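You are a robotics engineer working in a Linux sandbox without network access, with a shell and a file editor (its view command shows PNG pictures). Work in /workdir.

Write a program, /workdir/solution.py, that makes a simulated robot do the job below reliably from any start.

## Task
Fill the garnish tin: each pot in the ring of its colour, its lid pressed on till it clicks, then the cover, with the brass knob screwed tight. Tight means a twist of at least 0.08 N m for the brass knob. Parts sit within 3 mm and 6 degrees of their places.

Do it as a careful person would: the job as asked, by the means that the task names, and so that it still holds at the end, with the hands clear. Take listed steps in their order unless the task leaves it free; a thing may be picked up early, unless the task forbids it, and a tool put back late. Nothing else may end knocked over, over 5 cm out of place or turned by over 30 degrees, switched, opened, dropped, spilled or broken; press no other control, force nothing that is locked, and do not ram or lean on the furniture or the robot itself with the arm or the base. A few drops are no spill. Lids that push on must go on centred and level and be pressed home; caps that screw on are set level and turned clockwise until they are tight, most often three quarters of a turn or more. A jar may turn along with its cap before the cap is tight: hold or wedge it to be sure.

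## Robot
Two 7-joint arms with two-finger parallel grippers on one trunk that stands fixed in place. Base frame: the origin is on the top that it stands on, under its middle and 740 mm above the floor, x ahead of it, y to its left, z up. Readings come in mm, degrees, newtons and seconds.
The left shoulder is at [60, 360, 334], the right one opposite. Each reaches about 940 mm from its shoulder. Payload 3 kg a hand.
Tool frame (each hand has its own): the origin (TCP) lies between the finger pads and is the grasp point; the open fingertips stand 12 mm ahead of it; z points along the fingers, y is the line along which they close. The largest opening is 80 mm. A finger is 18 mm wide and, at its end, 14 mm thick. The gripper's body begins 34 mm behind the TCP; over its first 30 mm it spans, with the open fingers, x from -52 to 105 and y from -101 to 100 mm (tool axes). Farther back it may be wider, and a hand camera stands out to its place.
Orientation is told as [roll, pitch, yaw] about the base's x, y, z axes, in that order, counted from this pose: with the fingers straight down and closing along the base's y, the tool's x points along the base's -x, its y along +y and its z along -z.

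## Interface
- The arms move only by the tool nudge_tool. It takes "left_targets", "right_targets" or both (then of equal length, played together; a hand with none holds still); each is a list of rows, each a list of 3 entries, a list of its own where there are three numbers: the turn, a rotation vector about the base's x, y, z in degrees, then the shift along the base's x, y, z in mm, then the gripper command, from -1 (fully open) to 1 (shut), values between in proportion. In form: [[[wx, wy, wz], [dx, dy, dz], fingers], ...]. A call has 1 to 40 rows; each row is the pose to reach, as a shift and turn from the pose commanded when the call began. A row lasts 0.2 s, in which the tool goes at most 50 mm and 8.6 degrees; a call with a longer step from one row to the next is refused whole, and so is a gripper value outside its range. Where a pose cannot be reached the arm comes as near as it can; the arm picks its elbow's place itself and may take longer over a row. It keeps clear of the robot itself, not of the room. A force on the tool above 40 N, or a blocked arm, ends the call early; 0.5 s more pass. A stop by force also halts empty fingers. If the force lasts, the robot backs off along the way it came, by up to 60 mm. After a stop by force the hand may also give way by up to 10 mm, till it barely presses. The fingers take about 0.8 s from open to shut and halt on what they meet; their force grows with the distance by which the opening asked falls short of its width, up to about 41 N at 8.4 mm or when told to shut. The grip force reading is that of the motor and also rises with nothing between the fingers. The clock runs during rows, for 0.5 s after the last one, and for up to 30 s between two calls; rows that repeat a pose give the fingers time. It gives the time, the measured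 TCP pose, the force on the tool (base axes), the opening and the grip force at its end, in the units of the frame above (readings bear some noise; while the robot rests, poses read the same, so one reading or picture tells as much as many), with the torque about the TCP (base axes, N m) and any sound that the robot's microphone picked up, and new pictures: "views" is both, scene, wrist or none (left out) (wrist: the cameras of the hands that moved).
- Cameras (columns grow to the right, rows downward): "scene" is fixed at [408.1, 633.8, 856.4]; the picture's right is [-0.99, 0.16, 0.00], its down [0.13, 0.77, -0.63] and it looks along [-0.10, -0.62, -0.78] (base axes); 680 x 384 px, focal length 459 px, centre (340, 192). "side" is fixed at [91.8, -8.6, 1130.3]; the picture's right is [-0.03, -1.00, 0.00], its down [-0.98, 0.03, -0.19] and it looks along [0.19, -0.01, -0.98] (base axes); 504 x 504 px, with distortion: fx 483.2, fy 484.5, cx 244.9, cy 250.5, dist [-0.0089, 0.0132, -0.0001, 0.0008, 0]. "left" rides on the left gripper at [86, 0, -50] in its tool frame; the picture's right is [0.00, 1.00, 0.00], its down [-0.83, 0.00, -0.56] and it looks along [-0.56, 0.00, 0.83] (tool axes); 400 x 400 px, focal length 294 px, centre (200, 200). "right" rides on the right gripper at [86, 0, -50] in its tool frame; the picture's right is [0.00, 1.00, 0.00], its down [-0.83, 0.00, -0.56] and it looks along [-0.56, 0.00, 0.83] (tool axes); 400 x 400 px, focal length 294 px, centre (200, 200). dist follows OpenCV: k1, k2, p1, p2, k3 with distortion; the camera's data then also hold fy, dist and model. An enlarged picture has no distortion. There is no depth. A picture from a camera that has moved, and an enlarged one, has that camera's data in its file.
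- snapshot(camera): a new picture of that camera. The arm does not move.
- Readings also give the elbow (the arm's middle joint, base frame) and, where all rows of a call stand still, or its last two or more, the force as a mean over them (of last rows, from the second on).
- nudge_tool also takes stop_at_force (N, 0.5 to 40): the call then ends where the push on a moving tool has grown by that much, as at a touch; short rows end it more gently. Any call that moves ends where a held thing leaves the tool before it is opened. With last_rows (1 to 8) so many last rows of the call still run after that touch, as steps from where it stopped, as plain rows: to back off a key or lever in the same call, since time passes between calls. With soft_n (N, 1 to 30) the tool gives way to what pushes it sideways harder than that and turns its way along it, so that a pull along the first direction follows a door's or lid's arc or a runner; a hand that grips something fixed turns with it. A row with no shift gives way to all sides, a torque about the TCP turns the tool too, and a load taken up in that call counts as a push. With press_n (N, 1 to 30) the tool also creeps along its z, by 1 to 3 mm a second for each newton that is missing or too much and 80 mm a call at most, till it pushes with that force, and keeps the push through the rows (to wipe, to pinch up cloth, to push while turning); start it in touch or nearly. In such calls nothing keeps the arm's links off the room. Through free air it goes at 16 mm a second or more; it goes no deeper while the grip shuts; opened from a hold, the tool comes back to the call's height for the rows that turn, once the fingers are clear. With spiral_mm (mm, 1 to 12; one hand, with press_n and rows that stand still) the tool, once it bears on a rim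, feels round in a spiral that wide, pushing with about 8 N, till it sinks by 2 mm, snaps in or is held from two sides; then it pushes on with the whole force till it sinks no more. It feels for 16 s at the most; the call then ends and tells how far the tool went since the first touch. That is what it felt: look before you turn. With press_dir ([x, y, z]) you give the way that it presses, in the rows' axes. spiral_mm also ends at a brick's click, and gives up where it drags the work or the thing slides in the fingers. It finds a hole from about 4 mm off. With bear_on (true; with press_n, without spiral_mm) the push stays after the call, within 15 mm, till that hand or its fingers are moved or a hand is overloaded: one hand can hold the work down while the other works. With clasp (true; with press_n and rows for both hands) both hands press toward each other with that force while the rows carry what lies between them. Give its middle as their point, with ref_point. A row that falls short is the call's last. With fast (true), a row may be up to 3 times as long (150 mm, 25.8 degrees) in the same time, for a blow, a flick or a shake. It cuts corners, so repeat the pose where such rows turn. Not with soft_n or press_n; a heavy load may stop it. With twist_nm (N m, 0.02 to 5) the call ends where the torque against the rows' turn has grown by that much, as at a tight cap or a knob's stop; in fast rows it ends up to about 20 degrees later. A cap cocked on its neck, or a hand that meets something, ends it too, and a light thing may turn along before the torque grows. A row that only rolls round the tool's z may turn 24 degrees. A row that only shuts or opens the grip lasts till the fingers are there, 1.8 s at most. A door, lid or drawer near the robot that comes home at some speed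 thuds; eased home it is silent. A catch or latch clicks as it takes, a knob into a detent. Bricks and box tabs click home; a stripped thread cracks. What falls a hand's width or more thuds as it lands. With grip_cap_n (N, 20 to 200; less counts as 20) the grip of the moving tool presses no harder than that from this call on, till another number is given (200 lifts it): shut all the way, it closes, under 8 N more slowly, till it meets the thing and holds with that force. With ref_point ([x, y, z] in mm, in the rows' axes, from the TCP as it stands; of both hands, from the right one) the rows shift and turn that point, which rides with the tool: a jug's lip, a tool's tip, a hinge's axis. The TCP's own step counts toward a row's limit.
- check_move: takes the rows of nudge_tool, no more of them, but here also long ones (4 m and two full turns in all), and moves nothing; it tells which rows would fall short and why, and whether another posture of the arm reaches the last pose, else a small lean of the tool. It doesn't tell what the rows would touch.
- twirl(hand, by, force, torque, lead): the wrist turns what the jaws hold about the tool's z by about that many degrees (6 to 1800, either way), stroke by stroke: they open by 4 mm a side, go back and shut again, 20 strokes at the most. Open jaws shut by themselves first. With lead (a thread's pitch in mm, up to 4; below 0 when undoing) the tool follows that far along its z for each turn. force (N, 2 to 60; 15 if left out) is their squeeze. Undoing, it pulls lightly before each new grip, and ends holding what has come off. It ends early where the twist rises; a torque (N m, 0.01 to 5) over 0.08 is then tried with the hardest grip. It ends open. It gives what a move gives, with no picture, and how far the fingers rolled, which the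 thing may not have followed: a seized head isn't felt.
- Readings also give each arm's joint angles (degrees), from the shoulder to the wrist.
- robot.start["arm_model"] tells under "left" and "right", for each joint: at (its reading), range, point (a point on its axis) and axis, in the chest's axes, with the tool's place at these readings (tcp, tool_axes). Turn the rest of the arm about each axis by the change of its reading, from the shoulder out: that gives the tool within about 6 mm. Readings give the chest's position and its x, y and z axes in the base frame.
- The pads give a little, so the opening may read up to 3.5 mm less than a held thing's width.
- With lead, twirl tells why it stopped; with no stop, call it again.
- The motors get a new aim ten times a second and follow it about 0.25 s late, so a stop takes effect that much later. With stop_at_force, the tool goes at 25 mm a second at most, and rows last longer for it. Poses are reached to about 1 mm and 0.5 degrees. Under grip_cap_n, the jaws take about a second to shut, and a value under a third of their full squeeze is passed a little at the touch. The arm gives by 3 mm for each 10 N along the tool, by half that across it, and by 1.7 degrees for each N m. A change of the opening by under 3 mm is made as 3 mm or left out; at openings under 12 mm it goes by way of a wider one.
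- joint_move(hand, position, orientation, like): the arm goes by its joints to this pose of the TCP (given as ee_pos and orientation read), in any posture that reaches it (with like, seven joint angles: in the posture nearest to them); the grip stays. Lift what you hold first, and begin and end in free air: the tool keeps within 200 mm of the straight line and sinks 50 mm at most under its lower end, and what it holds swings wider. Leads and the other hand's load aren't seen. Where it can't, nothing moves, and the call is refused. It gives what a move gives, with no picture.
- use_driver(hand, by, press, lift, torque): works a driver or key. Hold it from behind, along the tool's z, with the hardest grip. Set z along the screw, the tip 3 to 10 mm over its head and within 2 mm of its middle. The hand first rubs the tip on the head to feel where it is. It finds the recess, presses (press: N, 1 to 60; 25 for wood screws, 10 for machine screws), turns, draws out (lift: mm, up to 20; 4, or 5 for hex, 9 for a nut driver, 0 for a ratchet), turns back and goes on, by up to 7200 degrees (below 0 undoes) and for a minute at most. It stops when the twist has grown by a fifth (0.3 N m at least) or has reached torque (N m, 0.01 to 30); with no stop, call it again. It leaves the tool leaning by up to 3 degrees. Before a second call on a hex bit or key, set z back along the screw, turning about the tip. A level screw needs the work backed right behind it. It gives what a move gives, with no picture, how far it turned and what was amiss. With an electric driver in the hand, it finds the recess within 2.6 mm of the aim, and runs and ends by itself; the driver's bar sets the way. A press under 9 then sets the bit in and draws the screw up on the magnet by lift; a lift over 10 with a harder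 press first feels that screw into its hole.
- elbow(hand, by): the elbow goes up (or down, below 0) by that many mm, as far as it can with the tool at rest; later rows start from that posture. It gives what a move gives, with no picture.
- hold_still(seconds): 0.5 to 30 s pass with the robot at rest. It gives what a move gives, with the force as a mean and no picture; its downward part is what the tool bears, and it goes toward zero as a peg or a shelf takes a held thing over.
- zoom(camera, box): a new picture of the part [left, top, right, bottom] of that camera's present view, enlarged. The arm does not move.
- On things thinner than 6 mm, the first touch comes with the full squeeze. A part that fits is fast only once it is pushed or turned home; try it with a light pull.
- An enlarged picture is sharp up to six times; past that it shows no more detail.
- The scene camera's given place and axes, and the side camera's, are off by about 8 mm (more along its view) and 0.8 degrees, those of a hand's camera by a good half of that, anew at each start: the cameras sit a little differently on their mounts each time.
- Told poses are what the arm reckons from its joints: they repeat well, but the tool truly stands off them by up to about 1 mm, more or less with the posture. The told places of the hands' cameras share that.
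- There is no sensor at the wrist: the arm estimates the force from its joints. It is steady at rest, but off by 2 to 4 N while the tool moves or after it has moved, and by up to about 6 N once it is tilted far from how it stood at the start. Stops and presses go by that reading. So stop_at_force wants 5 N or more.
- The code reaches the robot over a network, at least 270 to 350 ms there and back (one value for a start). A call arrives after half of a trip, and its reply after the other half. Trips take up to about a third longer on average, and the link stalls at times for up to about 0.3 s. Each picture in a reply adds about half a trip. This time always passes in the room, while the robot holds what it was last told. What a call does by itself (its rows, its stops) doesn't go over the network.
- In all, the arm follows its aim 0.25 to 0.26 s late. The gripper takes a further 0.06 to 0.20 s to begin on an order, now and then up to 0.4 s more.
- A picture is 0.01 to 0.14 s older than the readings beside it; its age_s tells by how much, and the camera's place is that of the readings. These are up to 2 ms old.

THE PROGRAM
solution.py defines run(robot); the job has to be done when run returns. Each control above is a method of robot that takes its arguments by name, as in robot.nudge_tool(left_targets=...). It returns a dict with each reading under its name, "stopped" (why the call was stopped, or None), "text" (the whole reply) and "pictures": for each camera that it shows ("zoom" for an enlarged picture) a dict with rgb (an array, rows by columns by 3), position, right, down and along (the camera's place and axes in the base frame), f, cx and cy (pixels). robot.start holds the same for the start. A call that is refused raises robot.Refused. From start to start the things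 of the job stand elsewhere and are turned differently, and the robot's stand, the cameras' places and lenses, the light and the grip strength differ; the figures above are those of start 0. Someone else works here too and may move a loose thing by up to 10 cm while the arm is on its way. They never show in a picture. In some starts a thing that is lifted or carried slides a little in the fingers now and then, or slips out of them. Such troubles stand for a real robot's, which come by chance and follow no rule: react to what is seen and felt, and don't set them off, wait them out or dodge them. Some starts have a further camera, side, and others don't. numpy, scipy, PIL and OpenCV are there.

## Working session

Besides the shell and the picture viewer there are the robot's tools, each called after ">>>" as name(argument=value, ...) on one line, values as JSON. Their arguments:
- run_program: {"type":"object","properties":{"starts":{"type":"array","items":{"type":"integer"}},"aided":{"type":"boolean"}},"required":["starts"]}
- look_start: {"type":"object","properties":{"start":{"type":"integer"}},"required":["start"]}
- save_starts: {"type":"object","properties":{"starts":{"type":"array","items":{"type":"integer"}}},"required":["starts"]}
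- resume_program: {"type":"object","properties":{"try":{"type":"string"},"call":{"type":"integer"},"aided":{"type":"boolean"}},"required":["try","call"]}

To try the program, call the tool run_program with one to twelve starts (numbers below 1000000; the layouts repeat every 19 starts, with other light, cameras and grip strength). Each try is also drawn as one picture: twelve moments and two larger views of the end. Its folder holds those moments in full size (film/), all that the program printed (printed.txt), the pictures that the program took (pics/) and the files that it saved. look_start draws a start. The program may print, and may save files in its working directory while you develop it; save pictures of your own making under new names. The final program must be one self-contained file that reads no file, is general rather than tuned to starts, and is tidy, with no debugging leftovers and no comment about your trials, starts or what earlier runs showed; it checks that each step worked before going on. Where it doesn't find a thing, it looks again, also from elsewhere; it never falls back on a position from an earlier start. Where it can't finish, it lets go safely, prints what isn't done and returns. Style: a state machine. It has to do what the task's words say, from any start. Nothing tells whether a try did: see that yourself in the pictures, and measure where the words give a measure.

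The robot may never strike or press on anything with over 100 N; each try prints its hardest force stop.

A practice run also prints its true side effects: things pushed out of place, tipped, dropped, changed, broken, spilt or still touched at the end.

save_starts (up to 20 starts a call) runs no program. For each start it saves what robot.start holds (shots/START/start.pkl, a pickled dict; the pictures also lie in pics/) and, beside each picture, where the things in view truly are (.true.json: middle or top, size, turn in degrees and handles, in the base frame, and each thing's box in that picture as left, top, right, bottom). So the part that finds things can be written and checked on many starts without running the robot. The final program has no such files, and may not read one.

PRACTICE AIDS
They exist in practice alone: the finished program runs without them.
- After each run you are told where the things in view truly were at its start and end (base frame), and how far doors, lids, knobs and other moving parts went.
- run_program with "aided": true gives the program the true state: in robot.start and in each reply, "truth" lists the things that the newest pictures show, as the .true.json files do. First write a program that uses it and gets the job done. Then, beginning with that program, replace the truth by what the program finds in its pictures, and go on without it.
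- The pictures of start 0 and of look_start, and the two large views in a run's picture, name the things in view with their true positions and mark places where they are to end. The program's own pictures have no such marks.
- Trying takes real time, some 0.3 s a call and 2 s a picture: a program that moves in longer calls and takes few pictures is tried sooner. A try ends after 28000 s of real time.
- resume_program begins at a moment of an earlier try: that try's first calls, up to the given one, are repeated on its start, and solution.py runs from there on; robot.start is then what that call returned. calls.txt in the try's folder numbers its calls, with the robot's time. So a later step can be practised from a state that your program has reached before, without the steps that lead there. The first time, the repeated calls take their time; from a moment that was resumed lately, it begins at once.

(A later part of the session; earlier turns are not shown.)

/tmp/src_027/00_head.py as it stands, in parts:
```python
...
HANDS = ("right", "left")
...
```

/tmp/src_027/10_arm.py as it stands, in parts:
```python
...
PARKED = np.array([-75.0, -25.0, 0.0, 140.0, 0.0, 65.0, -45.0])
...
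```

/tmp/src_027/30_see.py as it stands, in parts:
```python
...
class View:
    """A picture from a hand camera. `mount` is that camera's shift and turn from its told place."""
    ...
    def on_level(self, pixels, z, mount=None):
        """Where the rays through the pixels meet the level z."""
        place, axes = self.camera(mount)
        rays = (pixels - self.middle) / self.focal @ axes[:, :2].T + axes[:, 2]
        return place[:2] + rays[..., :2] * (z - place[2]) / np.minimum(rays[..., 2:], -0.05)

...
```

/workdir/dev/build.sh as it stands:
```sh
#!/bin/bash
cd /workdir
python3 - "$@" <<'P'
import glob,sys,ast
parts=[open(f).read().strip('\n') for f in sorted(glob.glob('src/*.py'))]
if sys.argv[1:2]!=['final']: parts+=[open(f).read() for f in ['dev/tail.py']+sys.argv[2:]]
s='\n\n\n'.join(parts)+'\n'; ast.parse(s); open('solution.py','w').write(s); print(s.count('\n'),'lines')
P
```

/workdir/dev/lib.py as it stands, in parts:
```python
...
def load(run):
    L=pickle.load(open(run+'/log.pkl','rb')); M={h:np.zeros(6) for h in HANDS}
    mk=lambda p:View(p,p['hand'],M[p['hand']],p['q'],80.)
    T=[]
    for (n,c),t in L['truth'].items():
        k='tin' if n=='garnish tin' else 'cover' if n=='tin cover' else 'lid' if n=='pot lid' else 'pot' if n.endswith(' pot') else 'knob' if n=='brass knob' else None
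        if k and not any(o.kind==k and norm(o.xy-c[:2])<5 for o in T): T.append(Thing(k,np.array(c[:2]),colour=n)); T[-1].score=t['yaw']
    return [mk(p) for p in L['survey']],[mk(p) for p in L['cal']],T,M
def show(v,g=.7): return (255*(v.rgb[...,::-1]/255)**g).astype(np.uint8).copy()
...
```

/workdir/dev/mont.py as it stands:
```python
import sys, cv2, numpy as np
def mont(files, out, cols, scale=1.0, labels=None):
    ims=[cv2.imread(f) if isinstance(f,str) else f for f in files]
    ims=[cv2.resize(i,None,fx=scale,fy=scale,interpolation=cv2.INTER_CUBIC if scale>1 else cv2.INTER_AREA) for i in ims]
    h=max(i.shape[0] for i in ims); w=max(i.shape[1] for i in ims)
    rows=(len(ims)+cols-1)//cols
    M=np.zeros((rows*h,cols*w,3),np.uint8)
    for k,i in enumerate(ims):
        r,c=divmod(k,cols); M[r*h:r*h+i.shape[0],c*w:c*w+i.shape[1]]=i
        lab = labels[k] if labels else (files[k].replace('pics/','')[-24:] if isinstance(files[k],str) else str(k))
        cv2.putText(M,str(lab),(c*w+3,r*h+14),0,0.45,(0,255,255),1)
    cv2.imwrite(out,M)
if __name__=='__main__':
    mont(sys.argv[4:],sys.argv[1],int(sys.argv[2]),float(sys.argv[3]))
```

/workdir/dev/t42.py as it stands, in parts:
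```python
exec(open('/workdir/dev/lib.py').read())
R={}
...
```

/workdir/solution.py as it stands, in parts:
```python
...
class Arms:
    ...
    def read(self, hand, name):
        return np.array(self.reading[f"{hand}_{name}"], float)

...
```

View /workdir/view/a.png

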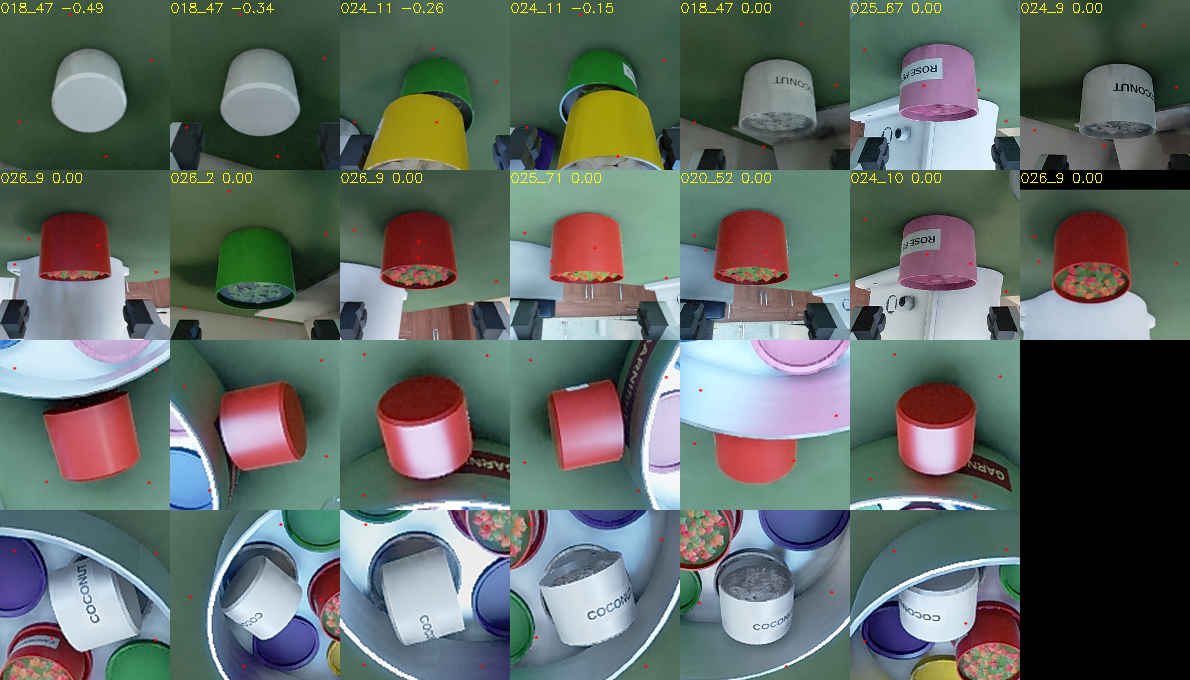

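```bash
cd /workdir; grep -n -B7 -A9 -iE "force on|40 N|blocked|overload" runs/027_start77/log.txt | cut -c1-260 | head -60; echo; grep "twist_nm" runs/027_start73/log.txt | sed 's/q \[[^]]*\]//; s/{.*}//' | cut -c1-170 | tail -n 10
```

```text
234-    153 view 42 
235-      locate tin [354.58  89.42] 0.0 12.0 -> [354.67  88.85] 0.45
236-      locate_tin [354.58  89.42  33.4 ] 12.0 -> [354.67  88.85  32.4 ] 0.45
237-      locate ring [296.18 119.43] 0.0 2.0 -> [295.74 119.2 ] 0.52
238-    154 nudge l  t336 [ 296.1  119.8  109.  -207.8   -0.1] F [ 1. -1.  0.] Mz 0.03 op 47.4 q [  42   -5    4  168    2   18 -164]  
239-SET_IN [401s]
240-    155 nudge l {'stop_at_force': 8} t340 [ 295.6  119.3   42.4 -207.8    0. ] F [-0.  2. -1.] Mz 0.02 op 47.4 q [  45   11   -1  165   -4    4 -158]  
241:    156 nudge l {'stop_at_force': 6} t342 [ 295.7  119.5   34.2 -207.8   -0.1] F [ 2.  3. -1.] Mz -0.01 op 47.4 q [  43   13    2  165   -4    2 -160]  ['stops so far: 1, the hardest at 40 N', 'stopped in row 7 (left hand): the force on the tool passed its
242-CHECK [410s]
243:    157 nudge l  t344 [ 295.7  119.5   34.1 -207.8   -0.1] F [2. 2. 0.] Mz 0.0 op 54.6 q [  43   14    2  165   -4    2 -160]  ['stops so far: 1, the hardest at 40 N']
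244:    158 nudge l  t346 [ 295.6  119.9  109.8 -207.8   -0.1] F [0. 2. 0.] Mz 0.09 op 54.6 q [  39   -6    7  168    3   18 -164]  ['stops so far: 1, the hardest at 40 N']
245-    159 view 43 
246-      locate tin [354.67  88.85] 0.0 12.0 -> [354.54  88.89] 0.54
247-      locate_tin [354.67  88.85  32.4 ] 12.0 -> [354.54  88.89  32.9 ] 0.54
248-      locate pot [295.79 118.95] 4.0 8.0 -> [295.9  118.62] 0.37
249-CHOOSE [415s]
250-  plan purple pot right grip [ 565. -179.   30.   45.    0.] hover [ 565. -179.] to [410. 125.  34.  33.   0.]  ring 1
251-APPROACH [415s]
252:    160 joint l  t350 [536.6 531.9 463.2 -91.5   9.8] F [ 3.  4. -1.] Mz -0.19 op 54.6 q [ -18  -26   -2  136    0   39 -109]  ['stops so far: 1, the hardest at 40 N']
253:    161 joint l  t353 [166.5 757.4 360.1  30.3   0.1] F [1. 2. 2.] Mz 0.01 op 54.6 q [-72 -25  -2 140  -1  65 -44]  ['stops so far: 1, the hardest at 40 N']
254:    162 nudge r  t355 [ 167.1 -758.1  360.7  -30.    -0. ] F [-0.  2. -2.] Mz 0.12 op 63.9 q [-72 -25  -3 140  -1  65 -44]  ['stops so far: 1, the hardest at 40 N']
255:    163 joint r  t357 [ 520.3 -571.2  371.7   16.4    3.2] F [-0. -1. -0.] Mz 0.04 op 63.9 q [-31 -12  10 129 -15  57 -29]  ['stops so far: 1, the hardest at 40 N']
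256:    164 joint r  t361 [ 564.3 -179.6  110.9   45.    -0.2] F [ 1. -0. -0.] Mz 0.17 op 63.9 q [ 16  19   3 130  -2  30 -24]  ['stops so far: 1, the hardest at 40 N']
257-    165 view 44 
258-      locate pot [ 564.76 -179.29] 0.0 14.0 -> [ 564.59 -179.37] 0.62
259-      grain 0.23
260-    166 check every row is in reach
261-GRASP [426s]
262:    167 nudge r  t364 [ 564.9 -180.1   61.5   45.     0.2] F [ 1.  2. -0.] Mz 0.01 op 63.9 q [ 17  26   2 129  -3  25 -23]  ['stops so far: 1, the hardest at 40 N']
263-    168 view 45 
264-      locate pot [ 564.59 -179.37] 0.0 8.0 -> [ 564.39 -179.27] 0.61
265-      grain 0.22
266:    169 nudge r  t366 [ 564.8 -179.1   62.6   45.1   -0.1] F [ 1.  0. -1.] Mz 0.16 op 63.9 q [ 16  26   3 129  -3  25 -24]  ['stops so far: 1, the hardest at 40 N']
267:    170 nudge r {'stop_at_force': 8} t368 [ 564.9 -179.4   30.1   45.1    0.2] F [ 1. -1.  0.] Mz 0.21 op 63.9 q [ 17  30   2 128  -4  22 -23]  ['stops so far: 1, the hardest at 40 N']
268:    171 nudge r {'grip_cap_n': 200} t370 [ 564.  -179.8   30.3   45.1    0.2] F [ 1. -0.  0.] Mz 0.11 op 47.1 q [ 17  30   2 128  -4  21 -23]  ['stops so far: 1, the hardest at 40 N']
269-CARRY [433s]
270:    172 nudge r  t373 [ 530.1 -110.5   77.7   42.2    0. ] F [ 2. -1. -1.] Mz 0.13 op 4.5 q [ 24  23   4 130  -3  26 -12]  ['stops so far: 1, the hardest at 40 N', 'stopped in row 10 (right hand): the held thing left the tool']
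271-TROUBLE the part slipped out of the fingers
272-RECOVER [437s]
273:    173 nudge r  t374 [ 530.3 -110.6   77.7   42.3    0. ] F [ 2. -0. -1.] Mz 0.11 op 0.0 q [ 24  23   4 130  -3  26 -12]  ['stops so far: 1, the hardest at 40 N']
274-SEARCH [438s]
275:    174 nudge r  t377 [ 529.7 -109.6  149.1   42.3    0. ] F [-0.  2. -1.] Mz 0.18 op 0.0 q [ 23  14   5 131  -2  36 -13]  ['stops so far: 1, the hardest at 40 N']
276:    175 nudge r  t379 [ 530.5 -109.5  150.    42.3    0. ] F [-1.  2. -1.] Mz 0.14 op 79.8 q [ 23  14   5 131  -2  36 -13]  ['stops so far: 1, the hardest at 40 N']
277:    176 joint r  t381 [417.6 -12.1 182.6  87.    0.5] F [ 1. -0.  0.] Mz 0.12 op 79.8 q [ 34   6  10 136   0  41 -43]  ['stops so far: 1, the hardest at 40 N']
278:    177 joint r  t385 [ 545.8 -111.1  259.7  179.8   -0.2] F [-0.  1. -1.] Mz 0.08 op 79.8 q [  19    5    8  124   -1   52 -152]  ['stops so far: 1, the hardest at 40 N']
279-    178 view 46 
280:    179 joint r  t388 [ 591.8 -256.7  299.5  115.9   -1.6] F [ 0.  1. -0.] Mz -0.03 op 79.8 q [  22   -4  -12  133    7   39 -111]  ['stops so far: 1, the hardest at 40 N']
281:    180 joint r  t390 [ 530.4 -125.2  200.3   90.3    0. ] F [ 1. -1.  0.] Mz 0.15 op 79.8 q [ 22   7   4 131  -1  42 -63]  ['stops so far: 1, the hardest at 40 N']
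282-    181 view 47 
283:    182 joint r  t394 [ 515.1 -110.6  199.8    0.    -0.1] F [2. 0. 0.] Mz 0.21 op 79.8 q [ 21   6   8 133  -1  41  30]  ['stops so far: 1, the hardest at 40 N']
284-    183 view 48 
285:    184 joint r  t397 [ 564.4 -221.5  398.8  -33.4   -5.4] F [ 2.  1. -1.] Mz 0.1 op 79.8 q [ -7 -16  19 131  20  48  35]  ['stops so far: 1, the hardest at 40 N']
286:    185 joint r  t399 [ 520.1 -259.6  575.4  -93.6   13.1] F [ 1.  0. -2.] Mz 0.02 op 79.8 q [-54 -46  40 118  47  79  71]  ['stops so far: 1, the hardest at 40 N']
287:    186 joint r  t402 [530.6 -95.9 259.3 -89.7   0.1] F [-1.  1. -0.] Mz 0.1 op 79.8 q [-77 -88  74 119  81 103  72]  ['stops so far: 1, the hardest at 40 N']
288-    187 view 49 
289-      grain 0.64
290-      grain 0.0
291-      seeker pot 4 views at [ 530. -111.] 140.0 -> foot [ 550.7 -142.9    2.7] axis [0.02 0.05 1.  ] lean 3 fit 0.35 4s
292:    188 nudge r  t407 [530.6 -95.9 259.7 -89.7   0.1] F [-1.  1. -0.] Mz 0.1 op 79.8 q [-77 -88  74 119  81 103  72]  ['stops so far: 1, the hardest at 40 N']
293:    189 joint r  t410 [ 538.8 -205.7  418.5  -30.5   -2. ] F [0. 2. 1.] Mz 0.13 op 79.8 q [-56 -35  59 123  40  73  20]  ['stops so far: 1, the hardest at 40 N']

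    536 nudge l  t1137 [ 372.3  -31.2   94.7 -234.8    0. ] F [ 1.  2. 13.] Mz 0.06 op 28.9   
    543 nudge l  t1157 [ 372.6  -32.1   93.7 -234.4    0.1] F [-1.  2. 14.] Mz 0.23 op 28.9   
    550 nudge l  t1172 [373.4 -31.   93.9  -1.2  -0.4] F [-1. -0.  2.] Mz 0.18 op 28.9   ['stopped in row 6 (left hand): TWIST']
    556 nudge l  t1182 [372.4 -30.7  93.8  29.9   0. ] F [-0.  0.  2.] Mz 0.08 op 29.6   ['stopped in row 3 (left hand): TWIST']
    562 nudge l  t1193 [373.3 -31.6  93.6  -2.1   0. ] F [-2.  0.  1.] Mz 0.14 op 30.0   ['stopped in row 7 (left hand): TWIST']
    568 nudge l  t1204 [372.6 -32.3  93.8   6.9   0.2] F [-3. -1.  1.] Mz 0.13 op 30.0   ['stopped in row 5 (left hand): TWIST']
    574 nudge l  t1214 [373.  -31.7  93.7  22.   -0.1] F [-2.  0.  1.] Mz 0.09 op 30.0   ['stopped in row 3 (left hand): TWIST']
    580 nudge l  t1223 [373.  -31.2  93.8  27.6  -0.1] F [-1. -0.  1.] Mz 0.1 op 29.2   ['stopped in row 3 (left hand): TWIST']
    586 nudge l  t1233 [372.3 -31.3  93.9  26.6   0.1] F [-2.  1.  1.] Mz 0.16 op 29.6   ['stopped in row 3 (left hand): TWIST']
    592 nudge l  t1243 [372.8 -31.6  93.6  31.6   0.1] F [-2.  0.  1.] Mz 0.22 op 30.0   ['stopped in row 2 (left hand): TWIST']
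```

```bash
cd /workdir; rm -f /tmp/mouth.pkl.bak; dev/build.sh final; python3 - <<'P'
import re,ast,collections
s=open('solution.py').read(); t=ast.parse(s)
names=[n.name for n in ast.walk(t) if isinstance(n,(ast.FunctionDef,ast.ClassDef))]+[x.id for n in t.body if isinstance(n,ast.Assign) for tg in n.targets for x in ast.walk(tg) if isinstance(x,ast.Name)]
print('unused',[n for n in names if len(re.findall(r'\b'+n+r'\b',s))<2])
import builtins
defined=set(names)|set(dir(builtins))|{x.id for x in ast.walk(t) if isinstance(x,ast.Name) and isinstance(x.ctx,ast.Store)}|{a.arg for a in ast.walk(t) if isinstance(a,ast.arg)}|{(a.asname or a.name) for n in ast.walk(t) if isinstance(n,(ast.Import,ast.ImportFrom)) for a in n.names}|{h.name for h in ast.walk(t) if isinstance(h,ast.ExceptHandler)}
print('undefined',{x.id for x in ast.walk(t) if isinstance(x,ast.Name)}-defined)
print('long',[i for i,l in enumerate(s.split('\n')) if len(l)>120]); print(re.findall(r'open\(|truth|pickle',s))
P
cp solution.py /tmp/final_028.py; free -m | head -2
```

```text
2069 lines
unused []
undefined set()
long []
[]
               total        used        free      shared  buff/cache   available
Mem:            3984         411        3061          13         762        3573
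```

>>> run_program(starts=[78,97,81,82,83,84,85,86,87,88,89])

```text
start 78: the program ran to its end; ended at 1592 s after 692 calls; force stops 0; side effects: none; picture: runs/028_start78/film.png
truly, at the start (base frame, mm): garnish tin middle [391.0, -226.0, 30.0], turned -81.0 degrees; candied fruit pot middle [109.0, -476.0, 18.0], turned -146.0 degrees; pistachio pot middle [611.0, -508.0, 18.0], turned 116.0 degrees; coconut pot middle [392.0, -658.0, 18.0], turned -133.0 degrees; raisin pot middle [344.0, -533.0, 18.0], turned -25.0 degrees; cashew pot middle [490.0, -518.0, 18.0], turned -48.0 degrees; almond pot middle [304.0, -441.0, 18.0], turned 89.0 degrees; rose petal pot middle [395.0, -444.0, 18.0], turned -27.0 degrees; tin cover middle [395.0, 46.0, 18.0], turned -89.0 degrees; pot lid middle [140.0, 43.0, 10.0], turned 8.0 degrees; pot lid middle [204.0, -76.0, 10.0], turned 170.0 degrees; pot lid middle [146.0, -185.0, 10.0], turned -158.0 degrees; pot lid middle [219.0, -433.0, 10.0], turned 164.0 degrees; pot lid middle [38.0, -161.0, 10.0], turned -135.0 degrees; pot lid middle [487.0, -417.0, 10.0], turned -167.0 degrees; pot lid middle [256.0, -559.0, 10.0], turned -168.0 degrees
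truly, at the end (base frame, mm): garnish tin middle [394.0, -227.0, 30.0], turned -82.0 degrees; candied fruit pot middle [394.0, -227.0, 22.0], turned -137.0 degrees; pistachio pot middle [404.0, -292.0, 22.0], turned -16.0 degrees; coconut pot middle [456.0, -252.0, 22.0], turned 112.0 degrees; raisin pot middle [446.0, -186.0, 22.0], turned -60.0 degrees; cashew pot middle [385.0, -162.0, 22.0], turned 20.0 degrees; almond pot middle [333.0, -203.0, 22.0], turned 84.0 degrees; rose petal pot middle [342.0, -267.0, 22.0], turned -172.0 degrees; tin cover middle [395.0, -227.0, 68.0], turned -144.0 degrees; pot lid middle [394.0, -227.0, 44.0], turned -59.0 degrees; pot lid middle [333.0, -203.0, 44.0], turned 178.0 degrees; pot lid middle [385.0, -162.0, 44.0], turned -149.0 degrees; pot lid middle [456.0, -252.0, 44.0], turned -160.0 degrees; pot lid middle [342.0, -267.0, 44.0], turned -98.0 degrees; pot lid middle [446.0, -186.0, 44.0], turned -139.0 degrees; pot lid middle [404.0, -292.0, 44.0], turned 166.0 degrees
Trouble: the part slipped out of the fingers.
Trouble: the part slipped out of the fingers.
Trouble: the part slipped out of the fingers.
Trouble: the part slipped out of the fingers.
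The tin is filled, covered and screwed tight.

start 97: the program ran to its end; ended at 1337 s after 579 calls; force stops 0; side effects: none; picture: runs/028_start97/film.png
truly, at the start (base frame, mm): garnish tin middle [391.0, -226.0, 30.0], turned -81.0 degrees; candied fruit pot middle [109.0, -476.0, 18.0], turned -146.0 degrees; pistachio pot middle [611.0, -508.0, 18.0], turned 116.0 degrees; coconut pot middle [392.0, -658.0, 18.0], turned -133.0 degrees; raisin pot middle [344.0, -533.0, 18.0], turned -25.0 degrees; cashew pot middle [490.0, -518.0, 18.0], turned -48.0 degrees; almond pot middle [304.0, -441.0, 18.0], turned 89.0 degrees; rose petal pot middle [395.0, -444.0, 18.0], turned -27.0 degrees; tin cover middle [395.0, 46.0, 18.0], turned -89.0 degrees; pot lid middle [140.0, 43.0, 10.0], turned 8.0 degrees; pot lid middle [204.0, -76.0, 10.0], turned 170.0 degrees; pot lid middle [146.0, -185.0, 10.0], turned -158.0 degrees; pot lid middle [219.0, -433.0, 10.0], turned 164.0 degrees; pot lid middle [38.0, -161.0, 10.0], turned -135.0 degrees; pot lid middle [487.0, -417.0, 10.0], turned -167.0 degrees; pot lid middle [256.0, -559.0, 10.0], turned -168.0 degrees
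truly, at the end (base frame, mm): garnish tin middle [392.0, -226.0, 30.0], turned -81.0 degrees; candied fruit pot middle [392.0, -225.0, 22.0], turned -91.0 degrees; pistachio pot middle [403.0, -290.0, 22.0], turned -9.0 degrees; coconut pot middle [455.0, -250.0, 22.0], turned 175.0 degrees; raisin pot middle [444.0, -184.0, 22.0], turned 30.0 degrees; cashew pot middle [383.0, -161.0, 22.0], turned 80.0 degrees; almond pot middle [332.0, -202.0, 22.0], turned 84.0 degrees; rose petal pot middle [341.0, -268.0, 22.0], turned -169.0 degrees; tin cover middle [393.0, -226.0, 68.0], turned 167.0 degrees; pot lid middle [392.0, -225.0, 44.0], turned -57.0 degrees; pot lid middle [332.0, -202.0, 44.0], turned -179.0 degrees; pot lid middle [383.0, -161.0, 44.0], turned -133.0 degrees; pot lid middle [455.0, -250.0, 44.0], turned -157.0 degrees; pot lid middle [341.0, -268.0, 44.0], turned -97.0 degrees; pot lid middle [444.0, -184.0, 44.0], turned -140.0 degrees; pot lid middle [403.0, -290.0, 44.0], turned 127.0 degrees
The tin is filled, covered and screwed tight.

start 81: the program ran to its end; ended at 1295 s after 626 calls; force stops 0; side effects: none; picture: runs/028_start81/film.png
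truly, at the start (base frame, mm): garnish tin middle [411.0, -112.0, 30.0], turned -95.0 degrees; candied fruit pot middle [228.0, -117.0, 18.0], turned 161.0 degrees; pistachio pot middle [267.0, -371.0, 18.0], turned -76.0 degrees; coconut pot middle [314.0, -288.0, 18.0], turned -26.0 degrees; raisin pot middle [474.0, -366.0, 18.0], turned -36.0 degrees; cashew pot middle [448.0, -458.0, 18.0], turned 134.0 degrees; almond pot middle [224.0, -455.0, 18.0], turned -66.0 degrees; rose petal pot middle [585.0, -466.0, 18.0], turned -170.0 degrees; tin cover middle [348.0, 167.0, 18.0], turned 97.0 degrees; pot lid middle [116.0, 186.0, 10.0], turned 120.0 degrees; pot lid middle [172.0, 64.0, 10.0], turned -94.0 degrees; pot lid middle [235.0, -37.0, 10.0], turned 83.0 degrees; pot lid middle [101.0, -138.0, 10.0], turned 95.0 degrees; pot lid middle [134.0, -52.0, 10.0], turned -4.0 degrees; pot lid middle [215.0, -288.0, 10.0], turned 73.0 degrees; pot lid middle [338.0, -497.0, 10.0], turned 118.0 degrees
truly, at the end (base frame, mm): garnish tin middle [413.0, -111.0, 30.0], turned -95.0 degrees; candied fruit pot middle [413.0, -112.0, 22.0], turned 155.0 degrees; pistachio pot middle [407.0, -178.0, 22.0], turned -67.0 degrees; coconut pot middle [467.0, -149.0, 22.0], turned 104.0 degrees; raisin pot middle [473.0, -83.0, 22.0], turned -146.0 degrees; cashew pot middle [419.0, -46.0, 22.0], turned 67.0 degrees; almond pot middle [359.0, -74.0, 22.0], turned 18.0 degrees; rose petal pot middle [353.0, -139.0, 22.0], turned 109.0 degrees; tin cover middle [414.0, -111.0, 68.0], turned 72.0 degrees; pot lid middle [473.0, -83.0, 44.0], turned 56.0 degrees; pot lid middle [359.0, -74.0, 44.0], turned -174.0 degrees; pot lid middle [413.0, -112.0, 44.0], turned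 107.0 degrees; pot lid middle [419.0, -46.0, 44.0], turned 135.0 degrees; pot lid middle [407.0, -178.0, 44.0], turned 37.0 degrees; pot lid middle [353.0, -139.0, 44.0], turned 98.0 degrees; pot lid middle [467.0, -149.0, 44.0], turned 142.0 degrees
Trouble: the pot does not stand where it was.
The tin is filled, covered and screwed tight.

start 82: the program ran to its end; ended at 1137 s after 567 calls; force stops 0; side effects: none; picture: runs/028_start82/film.png
truly, at the start (base frame, mm): garnish tin middle [379.0, 61.0, 30.0], turned -91.0 degrees; candied fruit pot middle [266.0, -92.0, 18.0], turned -118.0 degrees; pistachio pot middle [570.0, -164.0, 18.0], turned -139.0 degrees; coconut pot middle [379.0, -109.0, 18.0], turned -15.0 degrees; raisin pot middle [460.0, -93.0, 18.0], turned -80.0 degrees; cashew pot middle [371.0, -200.0, 18.0], turned -79.0 degrees; almond pot middle [459.0, -246.0, 18.0], turned 39.0 degrees; rose petal pot middle [243.0, -332.0, 18.0], turned -155.0 degrees; tin cover middle [416.0, 368.0, 18.0], turned -89.0 degrees; pot lid middle [211.0, 225.0, 10.0], turned -166.0 degrees; pot lid middle [221.0, 318.0, 10.0], turned -100.0 degrees; pot lid middle [142.0, -37.0, 10.0], turned -114.0 degrees; pot lid middle [228.0, 141.0, 10.0], turned -166.0 degrees; pot lid middle [139.0, -125.0, 10.0], turned -89.0 degrees; pot lid middle [115.0, -212.0, 10.0], turned 21.0 degrees; pot lid middle [234.0, -198.0, 10.0], turned -58.0 degrees
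truly, at the end (base frame, mm): garnish tin middle [380.0, 63.0, 30.0], turned -91.0 degrees; candied fruit pot middle [380.0, 63.0, 22.0], turned -162.0 degrees; pistachio pot middle [380.0, -3.0, 22.0], turned 70.0 degrees; coconut pot middle [438.0, 29.0, 22.0], turned -107.0 degrees; raisin pot middle [439.0, 94.0, 22.0], turned 159.0 degrees; cashew pot middle [382.0, 129.0, 22.0], turned -81.0 degrees; almond pot middle [323.0, 97.0, 22.0], turned 82.0 degrees; rose petal pot middle [322.0, 30.0, 22.0], turned -126.0 degrees; tin cover middle [380.0, 64.0, 68.0], turned -156.0 degrees; pot lid middle [380.0, 63.0, 44.0], turned 179.0 degrees; pot lid middle [380.0, -3.0, 44.0], turned -87.0 degrees; pot lid middle [322.0, 30.0, 44.0], turned -83.0 degrees; pot lid middle [382.0, 129.0, 44.0], turned 132.0 degrees; pot lid middle [323.0, 97.0, 44.0], turned -107.0 degrees; pot lid middle [438.0, 29.0, 44.0], turned 53.0 degrees; pot lid middle [439.0, 94.0, 44.0], turned -30.0 degrees
Trouble: the part slipped out of the fingers.
The tin is filled, covered and screwed tight.

start 83: the program ran to its end; ended at 1528 s after 706 calls; force stops 0; side effects: none; picture: runs/028_start83/film.png
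truly, at the start (base frame, mm): garnish tin middle [382.0, -7.0, 30.0], turned -84.0 degrees; candied fruit pot middle [217.0, -336.0, 18.0], turned 169.0 degrees; pistachio pot middle [475.0, -352.0, 18.0], turned -97.0 degrees; coconut pot middle [334.0, -219.0, 18.0], turned 162.0 degrees; raisin pot middle [474.0, -250.0, 18.0], turned 62.0 degrees; cashew pot middle [567.0, -282.0, 18.0], turned 115.0 degrees; almond pot middle [233.0, -244.0, 18.0], turned -78.0 degrees; rose petal pot middle [288.0, -393.0, 18.0], turned -79.0 degrees; tin cover middle [346.0, 233.0, 18.0], turned 0.0 degrees; pot lid middle [177.0, 295.0, 10.0], turned 94.0 degrees; pot lid middle [190.0, 172.0, 10.0], turned -17.0 degrees; pot lid middle [211.0, 78.0, 10.0], turned 85.0 degrees; pot lid middle [133.0, -88.0, 10.0], turned 60.0 degrees; pot lid middle [1.0, -215.0, 10.0], turned -122.0 degrees; pot lid middle [154.0, -187.0, 10.0], turned -70.0 degrees; pot lid middle [385.0, -409.0, 10.0], turned -152.0 degrees
truly, at the end (base frame, mm): garnish tin middle [386.0, -5.0, 30.0], turned -85.0 degrees; candied fruit pot middle [386.0, -4.0, 22.0], turned 138.0 degrees; pistachio pot middle [393.0, -70.0, 22.0], turned 148.0 degrees; coconut pot middle [447.0, -33.0, 22.0], turned -88.0 degrees; raisin pot middle [440.0, 33.0, 22.0], turned -39.0 degrees; cashew pot middle [381.0, 61.0, 22.0], turned 177.0 degrees; almond pot middle [326.0, 24.0, 22.0], turned -162.0 degrees; rose petal pot middle [333.0, -42.0, 22.0], turned 150.0 degrees; tin cover middle [387.0, -4.0, 68.0], turned -34.0 degrees; pot lid middle [447.0, -33.0, 44.0], turned 69.0 degrees; pot lid middle [386.0, -4.0, 44.0], turned -57.0 degrees; pot lid middle [381.0, 61.0, 44.0], turned 30.0 degrees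; pot lid middle [326.0, 24.0, 44.0], turned 81.0 degrees; pot lid middle [393.0, -70.0, 44.0], turned -75.0 degrees; pot lid middle [440.0, 33.0, 44.0], turned -66.0 degrees; pot lid middle [333.0, -42.0, 44.0], turned -75.0 degrees
Trouble: the pot does not stand where it was.
Trouble: the part slipped out of the fingers.
Trouble: the part slipped out of the fingers.
Trouble: the part slipped out of the fingers.
The tin is filled, covered and screwed tight.

start 84: the program ran to its end; ended at 1504 s after 680 calls; force stops 0; side effects: none; picture: runs/028_start84/film.png
truly, at the start (base frame, mm): garnish tin middle [388.0, 63.0, 30.0], turned -169.0 degrees; candied fruit pot middle [410.0, -284.0, 18.0], turned 8.0 degrees; pistachio pot middle [270.0, -362.0, 18.0], turned 157.0 degrees; coconut pot middle [484.0, -130.0, 18.0], turned 129.0 degrees; raisin pot middle [584.0, -223.0, 18.0], turned -24.0 degrees; cashew pot middle [434.0, -392.0, 18.0], turned 102.0 degrees; almond pot middle [531.0, -321.0, 18.0], turned 158.0 degrees; rose petal pot middle [223.0, -232.0, 18.0], turned -81.0 degrees; tin cover middle [420.0, 329.0, 18.0], turned -92.0 degrees; pot lid middle [254.0, 397.0, 10.0], turned 159.0 degrees; pot lid middle [214.0, 10.0, 10.0], turned 129.0 degrees; pot lid middle [167.0, 190.0, 10.0], turned -92.0 degrees; pot lid middle [122.0, -75.0, 10.0], turned 73.0 degrees; pot lid middle [253.0, 297.0, 10.0], turned -33.0 degrees; pot lid middle [233.0, -112.0, 10.0], turned -12.0 degrees; pot lid middle [77.0, -194.0, 10.0], turned -135.0 degrees
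truly, at the end (base frame, mm): garnish tin middle [387.0, 61.0, 30.0], turned -169.0 degrees; candied fruit pot middle [387.0, 62.0, 22.0], turned -3.0 degrees; pistachio pot middle [323.0, 49.0, 22.0], turned 94.0 degrees; coconut pot middle [366.0, 0.0, 22.0], turned -145.0 degrees; raisin pot middle [430.0, 12.0, 22.0], turned 124.0 degrees; cashew pot middle [451.0, 73.0, 22.0], turned -23.0 degrees; almond pot middle [407.0, 124.0, 22.0], turned 84.0 degrees; rose petal pot middle [344.0, 110.0, 22.0], turned 155.0 degrees; tin cover middle [386.0, 61.0, 68.0], turned -118.0 degrees; pot lid middle [430.0, 12.0, 44.0], turned 170.0 degrees; pot lid middle [323.0, 49.0, 44.0], turned 142.0 degrees; pot lid middle [407.0, 124.0, 44.0], turned -109.0 degrees; pot lid middle [366.0, 0.0, 44.0], turned 68.0 degrees; pot lid middle [387.0, 62.0, 44.0], turned -58.0 degrees; pot lid middle [451.0, 73.0, 44.0], turned 29.0 degrees; pot lid middle [344.0, 110.0, 44.0], turned -73.0 degrees
Trouble: the part slipped out of the fingers.
Trouble: the part slipped out of the fingers.
Trouble: the part slipped out of the fingers.
The tin is filled, covered and screwed tight.

start 85: the program ran to its end; ended at 1493 s after 688 calls; force stops 0; side effects: none; picture: runs/028_start85/film.png
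truly, at the start (base frame, mm): garnish tin middle [392.0, -25.0, 30.0], turned -105.0 degrees; candied fruit pot middle [209.0, -337.0, 18.0], turned -49.0 degrees; pistachio pot middle [449.0, -368.0, 18.0], turned 21.0 degrees; coconut pot middle [647.0, -273.0, 18.0], turned -65.0 degrees; raisin pot middle [334.0, -347.0, 18.0], turned 125.0 degrees; cashew pot middle [486.0, -237.0, 18.0], turned -122.0 degrees; almond pot middle [401.0, -470.0, 18.0], turned 81.0 degrees; rose petal pot middle [340.0, -238.0, 18.0], turned -95.0 degrees; tin cover middle [389.0, 268.0, 18.0], turned -84.0 degrees; pot lid middle [85.0, 196.0, 10.0], turned 145.0 degrees; pot lid middle [207.0, 240.0, 10.0], turned -41.0 degrees; pot lid middle [210.0, 91.0, 10.0], turned 125.0 degrees; pot lid middle [110.0, 47.0, 10.0], turned -95.0 degrees; pot lid middle [229.0, -243.0, 10.0], turned 68.0 degrees; pot lid middle [156.0, -66.0, 10.0], turned 142.0 degrees; pot lid middle [95.0, -169.0, 10.0], turned -177.0 degrees
truly, at the end (base frame, mm): garnish tin middle [395.0, -23.0, 30.0], turned -106.0 degrees; candied fruit pot middle [395.0, -24.0, 22.0], turned 52.0 degrees; pistachio pot middle [376.0, -87.0, 22.0], turned -86.0 degrees; coconut pot middle [440.0, -70.0, 22.0], turned -80.0 degrees; raisin pot middle [458.0, -6.0, 22.0], turned -175.0 degrees; cashew pot middle [412.0, 40.0, 22.0], turned 165.0 degrees; almond pot middle [348.0, 25.0, 22.0], turned -160.0 degrees; rose petal pot middle [331.0, -39.0, 22.0], turned 143.0 degrees; tin cover middle [395.0, -22.0, 68.0], turned -126.0 degrees; pot lid middle [440.0, -70.0, 44.0], turned 131.0 degrees; pot lid middle [458.0, -6.0, 44.0], turned -46.0 degrees; pot lid middle [348.0, 25.0, 44.0], turned 109.0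 degrees; pot lid middle [376.0, -87.0, 44.0], turned -54.0 degrees; pot lid middle [395.0, -24.0, 44.0], turned 81.0 degrees; pot lid middle [331.0, -39.0, 44.0], turned -159.0 degrees; pot lid middle [412.0, 40.0, 44.0], turned -146.0 degrees
Trouble: the part slipped out of the fingers.
Trouble: the part slipped out of the fingers.
Trouble: the part slipped out of the fingers.
The tin is filled, covered and screwed tight.

start 86: the program ran to its end; ended at 1092 s after 528 calls; force stops 0; side effects: none; picture: runs/028_start86/film.png
truly, at the start (base frame, mm): garnish tin middle [408.0, -33.0, 30.0], turned -94.0 degrees; candied fruit pot middle [536.0, -395.0, 18.0], turned 142.0 degrees; pistachio pot middle [226.0, -351.0, 18.0], turned 50.0 degrees; coconut pot middle [467.0, -213.0, 18.0], turned -101.0 degrees; raisin pot middle [278.0, -196.0, 18.0], turned -9.0 degrees; cashew pot middle [468.0, -296.0, 18.0], turned 147.0 degrees; almond pot middle [360.0, -310.0, 18.0], turned -107.0 degrees; rose petal pot middle [115.0, -231.0, 18.0], turned -166.0 degrees; tin cover middle [405.0, 264.0, 18.0], turned -177.0 degrees; pot lid middle [173.0, 63.0, 10.0], turned 71.0 degrees; pot lid middle [245.0, 162.0, 10.0], turned 80.0 degrees; pot lid middle [86.0, 170.0, 10.0], turned -138.0 degrees; pot lid middle [101.0, -145.0, 10.0], turned 137.0 degrees; pot lid middle [162.0, -27.0, 10.0], turned 178.0 degrees; pot lid middle [219.0, -108.0, 10.0], turned 78.0 degrees; pot lid middle [193.0, -202.0, 10.0], turned 87.0 degrees
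truly, at the end (base frame, mm): garnish tin middle [411.0, -32.0, 30.0], turned -95.0 degrees; candied fruit pot middle [411.0, -31.0, 22.0], turned 106.0 degrees; pistachio pot middle [405.0, -97.0, 22.0], turned -44.0 degrees; coconut pot middle [465.0, -70.0, 22.0], turned 90.0 degrees; raisin pot middle [471.0, -4.0, 22.0], turned 18.0 degrees; cashew pot middle [417.0, 34.0, 22.0], turned 97.0 degrees; almond pot middle [357.0, 7.0, 22.0], turned 53.0 degrees; rose petal pot middle [352.0, -60.0, 22.0], turned 116.0 degrees; tin cover middle [411.0, -31.0, 68.0], turned 146.0 degrees; pot lid middle [417.0, 34.0, 44.0], turned 65.0 degrees; pot lid middle [411.0, -31.0, 44.0], turned 44.0 degrees; pot lid middle [352.0, -60.0, 44.0], turned -170.0 degrees; pot lid middle [405.0, -97.0, 44.0], turned 180.0 degrees; pot lid middle [465.0, -70.0, 44.0], turned 158.0 degrees; pot lid middle [357.0, 7.0, 44.0], turned 72.0 degrees; pot lid middle [471.0, -4.0, 44.0], turned 82.0 degrees
The tin is filled, covered and screwed tight.

start 87: the program ran to its end; ended at 1412 s after 659 calls; force stops 0; side effects: none; picture: runs/028_start87/film.png
truly, at the start (base frame, mm): garnish tin middle [411.0, -39.0, 30.0], turned -83.0 degrees; candied fruit pot middle [648.0, -287.0, 18.0], turned 165.0 degrees; pistachio pot middle [392.0, -332.0, 18.0], turned -77.0 degrees; coconut pot middle [395.0, -234.0, 18.0], turned 17.0 degrees; raisin pot middle [511.0, -293.0, 18.0], turned -54.0 degrees; cashew pot middle [372.0, -445.0, 18.0], turned 75.0 degrees; almond pot middle [485.0, -198.0, 18.0], turned -75.0 degrees; rose petal pot middle [303.0, -213.0, 18.0], turned -165.0 degrees; tin cover middle [363.0, 258.0, 18.0], turned -84.0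 degrees; pot lid middle [183.0, 249.0, 10.0], turned 44.0 degrees; pot lid middle [126.0, 148.0, 10.0], turned 39.0 degrees; pot lid middle [220.0, 75.0, 10.0], turned 87.0 degrees; pot lid middle [230.0, -103.0, 10.0], turned 92.0 degrees; pot lid middle [104.0, -81.0, 10.0], turned -61.0 degrees; pot lid middle [186.0, -229.0, 10.0], turned 64.0 degrees; pot lid middle [263.0, -371.0, 10.0], turned 125.0 degrees
truly, at the end (base frame, mm): garnish tin middle [414.0, -39.0, 30.0], turned -83.0 degrees; candied fruit pot middle [415.0, -40.0, 22.0], turned 112.0 degrees; pistachio pot middle [422.0, -104.0, 22.0], turned -57.0 degrees; coconut pot middle [475.0, -66.0, 22.0], turned -51.0 degrees; raisin pot middle [468.0, 1.0, 22.0], turned -62.0 degrees; cashew pot middle [407.0, 27.0, 22.0], turned 81.0 degrees; almond pot middle [354.0, -13.0, 22.0], turned 10.0 degrees; rose petal pot middle [361.0, -79.0, 22.0], turned 129.0 degrees; tin cover middle [415.0, -38.0, 68.0], turned -132.0 degrees; pot lid middle [422.0, -104.0, 44.0], turned -70.0 degrees; pot lid middle [354.0, -13.0, 44.0], turned -15.0 degrees; pot lid middle [468.0, 1.0, 44.0], turned 79.0 degrees; pot lid middle [407.0, 27.0, 44.0], turned 159.0 degrees; pot lid middle [361.0, -79.0, 44.0], turned 40.0 degrees; pot lid middle [415.0, -40.0, 44.0], turned 100.0 degrees; pot lid middle [475.0, -66.0, 44.0], turned 177.0 degrees
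Trouble: the pot does not stand where it was.
No pot is to be seen; looking again.
No pot is to be seen; looking again.
The tin is filled, covered and screwed tight.

start 88: the program ran to its end; ended at 1271 s after 604 calls; force stops 0; side effects: none; picture: runs/028_start88/film.png
truly, at the start (base frame, mm): garnish tin middle [338.0, 87.0, 30.0], turned -83.0 degrees; candied fruit pot middle [307.0, -88.0, 18.0], turned -178.0 degrees; pistachio pot middle [378.0, -66.0, 18.0], turned 92.0 degrees; coconut pot middle [161.0, 74.0, 18.0], turned -71.0 degrees; raisin pot middle [502.0, -180.0, 18.0], turned 45.0 degrees; cashew pot middle [268.0, -374.0, 18.0], turned 0.0 degrees; almond pot middle [304.0, -274.0, 18.0], turned -163.0 degrees; rose petal pot middle [261.0, -176.0, 18.0], turned 87.0 degrees; tin cover middle [416.0, 373.0, 18.0], turned -88.0 degrees; pot lid middle [234.0, 330.0, 10.0], turned -13.0 degrees; pot lid middle [189.0, 247.0, 10.0], turned -92.0 degrees; pot lid middle [192.0, 473.0, 10.0], turned -59.0 degrees; pot lid middle [120.0, -1.0, 10.0], turned 3.0 degrees; pot lid middle [101.0, 217.0, 10.0], turned 158.0 degrees; pot lid middle [235.0, -78.0, 10.0], turned 2.0 degrees; pot lid middle [84.0, -192.0, 10.0], turned -61.0 degrees
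truly, at the end (base frame, mm): garnish tin middle [339.0, 87.0, 30.0], turned -83.0 degrees; candied fruit pot middle [339.0, 87.0, 22.0], turned 130.0 degrees; pistachio pot middle [347.0, 21.0, 22.0], turned -127.0 degrees; coconut pot middle [399.0, 61.0, 22.0], turned -94.0 degrees; raisin pot middle [392.0, 127.0, 22.0], turned 127.0 degrees; cashew pot middle [331.0, 152.0, 22.0], turned -69.0 degrees; almond pot middle [277.0, 113.0, 22.0], turned -21.0 degrees; rose petal pot middle [286.0, 47.0, 22.0], turned 50.0 degrees; tin cover middle [340.0, 87.0, 68.0], turned -100.0 degrees; pot lid middle [331.0, 152.0, 44.0], turned 68.0 degrees; pot lid middle [286.0, 47.0, 44.0], turned 3.0 degrees; pot lid middle [399.0, 61.0, 44.0], turned -65.0 degrees; pot lid middle [277.0, 113.0, 44.0], turned 41.0 degrees; pot lid middle [347.0, 21.0, 44.0], turned 138.0 degrees; pot lid middle [339.0, 87.0, 44.0], turned 22.0 degrees; pot lid middle [392.0, 127.0, 44.0], turned -54.0 degrees
The tin is filled, covered and screwed tight.

start 89: the program ran to its end; ended at 1175 s after 551 calls; force stops 0; side effects: none; picture: runs/028_start89/film.png
truly, at the start (base frame, mm): garnish tin middle [366.0, 55.0, 30.0], turned -90.0 degrees; candied fruit pot middle [587.0, -335.0, 18.0], turned -55.0 degrees; pistachio pot middle [199.0, -92.0, 18.0], turned -113.0 degrees; coconut pot middle [371.0, -94.0, 18.0], turned -69.0 degrees; raisin pot middle [636.0, -195.0, 18.0], turned -131.0 degrees; cashew pot middle [366.0, -176.0, 18.0], turned 163.0 degrees; almond pot middle [350.0, -356.0, 18.0], turned -30.0 degrees; rose petal pot middle [458.0, -121.0, 18.0], turned 109.0 degrees; tin cover middle [391.0, 359.0, 18.0], turned 3.0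 degrees; pot lid middle [212.0, 331.0, 10.0], turned -170.0 degrees; pot lid middle [236.0, 224.0, 10.0], turned 90.0 degrees; pot lid middle [72.0, 210.0, 10.0], turned 135.0 degrees; pot lid middle [187.0, 92.0, 10.0], turned -41.0 degrees; pot lid middle [74.0, -77.0, 10.0], turned -107.0 degrees; pot lid middle [216.0, -186.0, 10.0], turned -75.0 degrees; pot lid middle [238.0, -308.0, 10.0], turned 122.0 degrees
truly, at the end (base frame, mm): garnish tin middle [367.0, 57.0, 30.0], turned -90.0 degrees; candied fruit pot middle [366.0, 57.0, 22.0], turned -100.0 degrees; pistachio pot middle [366.0, -8.0, 22.0], turned 38.0 degrees; coconut pot middle [425.0, 24.0, 22.0], turned -159.0 degrees; raisin pot middle [425.0, 91.0, 22.0], turned 153.0 degrees; cashew pot middle [368.0, 123.0, 22.0], turned 57.0 degrees; almond pot middle [311.0, 90.0, 22.0], turned -30.0 degrees; rose petal pot middle [310.0, 25.0, 22.0], turned 154.0 degrees; tin cover middle [367.0, 58.0, 68.0], turned 53.0 degrees; pot lid middle [310.0, 25.0, 44.0], turned -6.0 degrees; pot lid middle [366.0, 57.0, 44.0], turned 58.0 degrees; pot lid middle [366.0, -8.0, 44.0], turned -136.0 degrees; pot lid middle [368.0, 123.0, 44.0], turned -100.0 degrees; pot lid middle [425.0, 24.0, 44.0], turned -92.0 degrees; pot lid middle [425.0, 91.0, 44.0], turned -45.0 degrees; pot lid middle [311.0, 90.0, 44.0], turned 107.0 degrees
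The tin is filled, covered and screwed tight.
```

```bash
cd /workdir; export OMP_NUM_THREADS=1; cmp solution.py /tmp/final_028.py && cmp solution.py runs/028_start89/solution.py && echo same; ls runs/028_start89 runs/028_start89/film; ls runs/028_start89/pics | tail -n 4; f=$(ls runs/028_start89/pics/*.json | tail -n 1); cat $f | head -c 700; echo
python3 - <<'P'
import glob
for d in sorted(glob.glob('runs/028_*'))+sorted(glob.glob('runs/027_*'))+['runs/023_start60']:
    L=[l.split() for l in open(d+'/calls.txt')]; L=[l for l in L if l[0].isdigit()]
    s=[i for i,l in enumerate(L) if l[-1]=='snapshot']
    print(d,'calls between last two pictures',s[-1]-s[-2],'time',round(float(L[s[-1]][1])-float(L[s[-2]][1])), 'slips',open(d+'/printed.txt').read().count('slipped'))
P
```

```text
same
runs/028_start89:
calls.txt
film
film.png
pics
printed.txt
solution.py

runs/028_start89/film:
00_0s.png
01_43s.png
02_82s.png
03_122s.png
04_206s.png
05_290s.png
06_364s.png
07_507s.png
08_698s.png
09_863s.png
10_1012s.png
11_1175s.png
511_right.json
511_right.png
605_right.json
605_right.png
{"position": [400.5, 134.9, 185.7], "right": [0.9136, -0.4067, 0.0043], "down": [-0.3393, -0.7563, 0.5594], "along": [-0.2242, -0.5125, -0.8289], "f": 294.0, "cx": 200.0, "cy": 200.0, "age_s": 0.034}
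runs/028_start78 calls between last two pictures 95 time 233 slips 4
runs/028_start81 calls between last two pictures 112 time 264 slips 0
runs/028_start82 calls between last two pictures 84 time 210 slips 1
runs/028_start83 calls between last two pictures 96 time 242 slips 3
runs/028_start84 calls between last two pictures 84 time 216 slips 3
runs/028_start85 calls between last two pictures 86 time 218 slips 3
runs/028_start86 calls between last two pictures 85 time 222 slips 0
runs/028_start87 calls between last two pictures 92 time 228 slips 0
runs/028_start88 calls between last two pictures 88 time 235 slips 0
runs/028_start89 calls between last two pictures 90 time 248 slips 0
runs/028_start97 calls between last two pictures 91 time 237 slips 0
runs/027_start73 calls between last two pictures 109 time 256 slips 0
runs/027_start74 calls between last two pictures 88 time 235 slips 0
runs/027_start75 calls between last two pictures 109 time 265 slips 0
runs/027_start77 calls between last two pictures 85 time 218 slips 2
runs/027_start78 calls between last two pictures 3 time 6 slips 3
runs/027_start79 calls between last two pictures 84 time 220 slips 1
runs/027_start80 calls between last two pictures 85 time 228 slips 1
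runs/027_start95 calls between last two pictures 93 time 253 slips 1
runs/023_start60 calls between last two pictures 44 time 126 slips 0
```

```bash
cd /workdir; export OMP_NUM_THREADS=1; cat > dev/t56.py <<'P'
exec(open('/workdir/dev/lib.py').read())
ims=[]
for d in sorted(glob.glob('/workdir/runs/028_*'))+['/workdir/runs/023_start60']:
    f=sorted(glob.glob(d+'/pics/*.json'),key=lambda p:int(os.path.basename(p).split('_')[0]))[-1]
    p=json.load(open(f)); p['rgb']=cv2.imread(f[:-4]+'png')[...,::-1]; hand=f.split('_')[-1][:-5]
    v=View(p,hand,np.zeros(6),{h:PARKED for h in HANDS},39.)
    c=v.on_level(np.array([200.,200.]),80.)
    im=show(v,.7)[60:340,60:340].copy(); cv2.putText(im,d.split('/')[-1],(2,14),0,.5,(0,255,255)); ims.append(im)
cv2.imwrite('/workdir/view/a.png',np.vstack([np.hstack(ims[i:i+4]) for i in range(0,12,4)]))
P
python3 dev/t56.py
```

```text
(no output)
```

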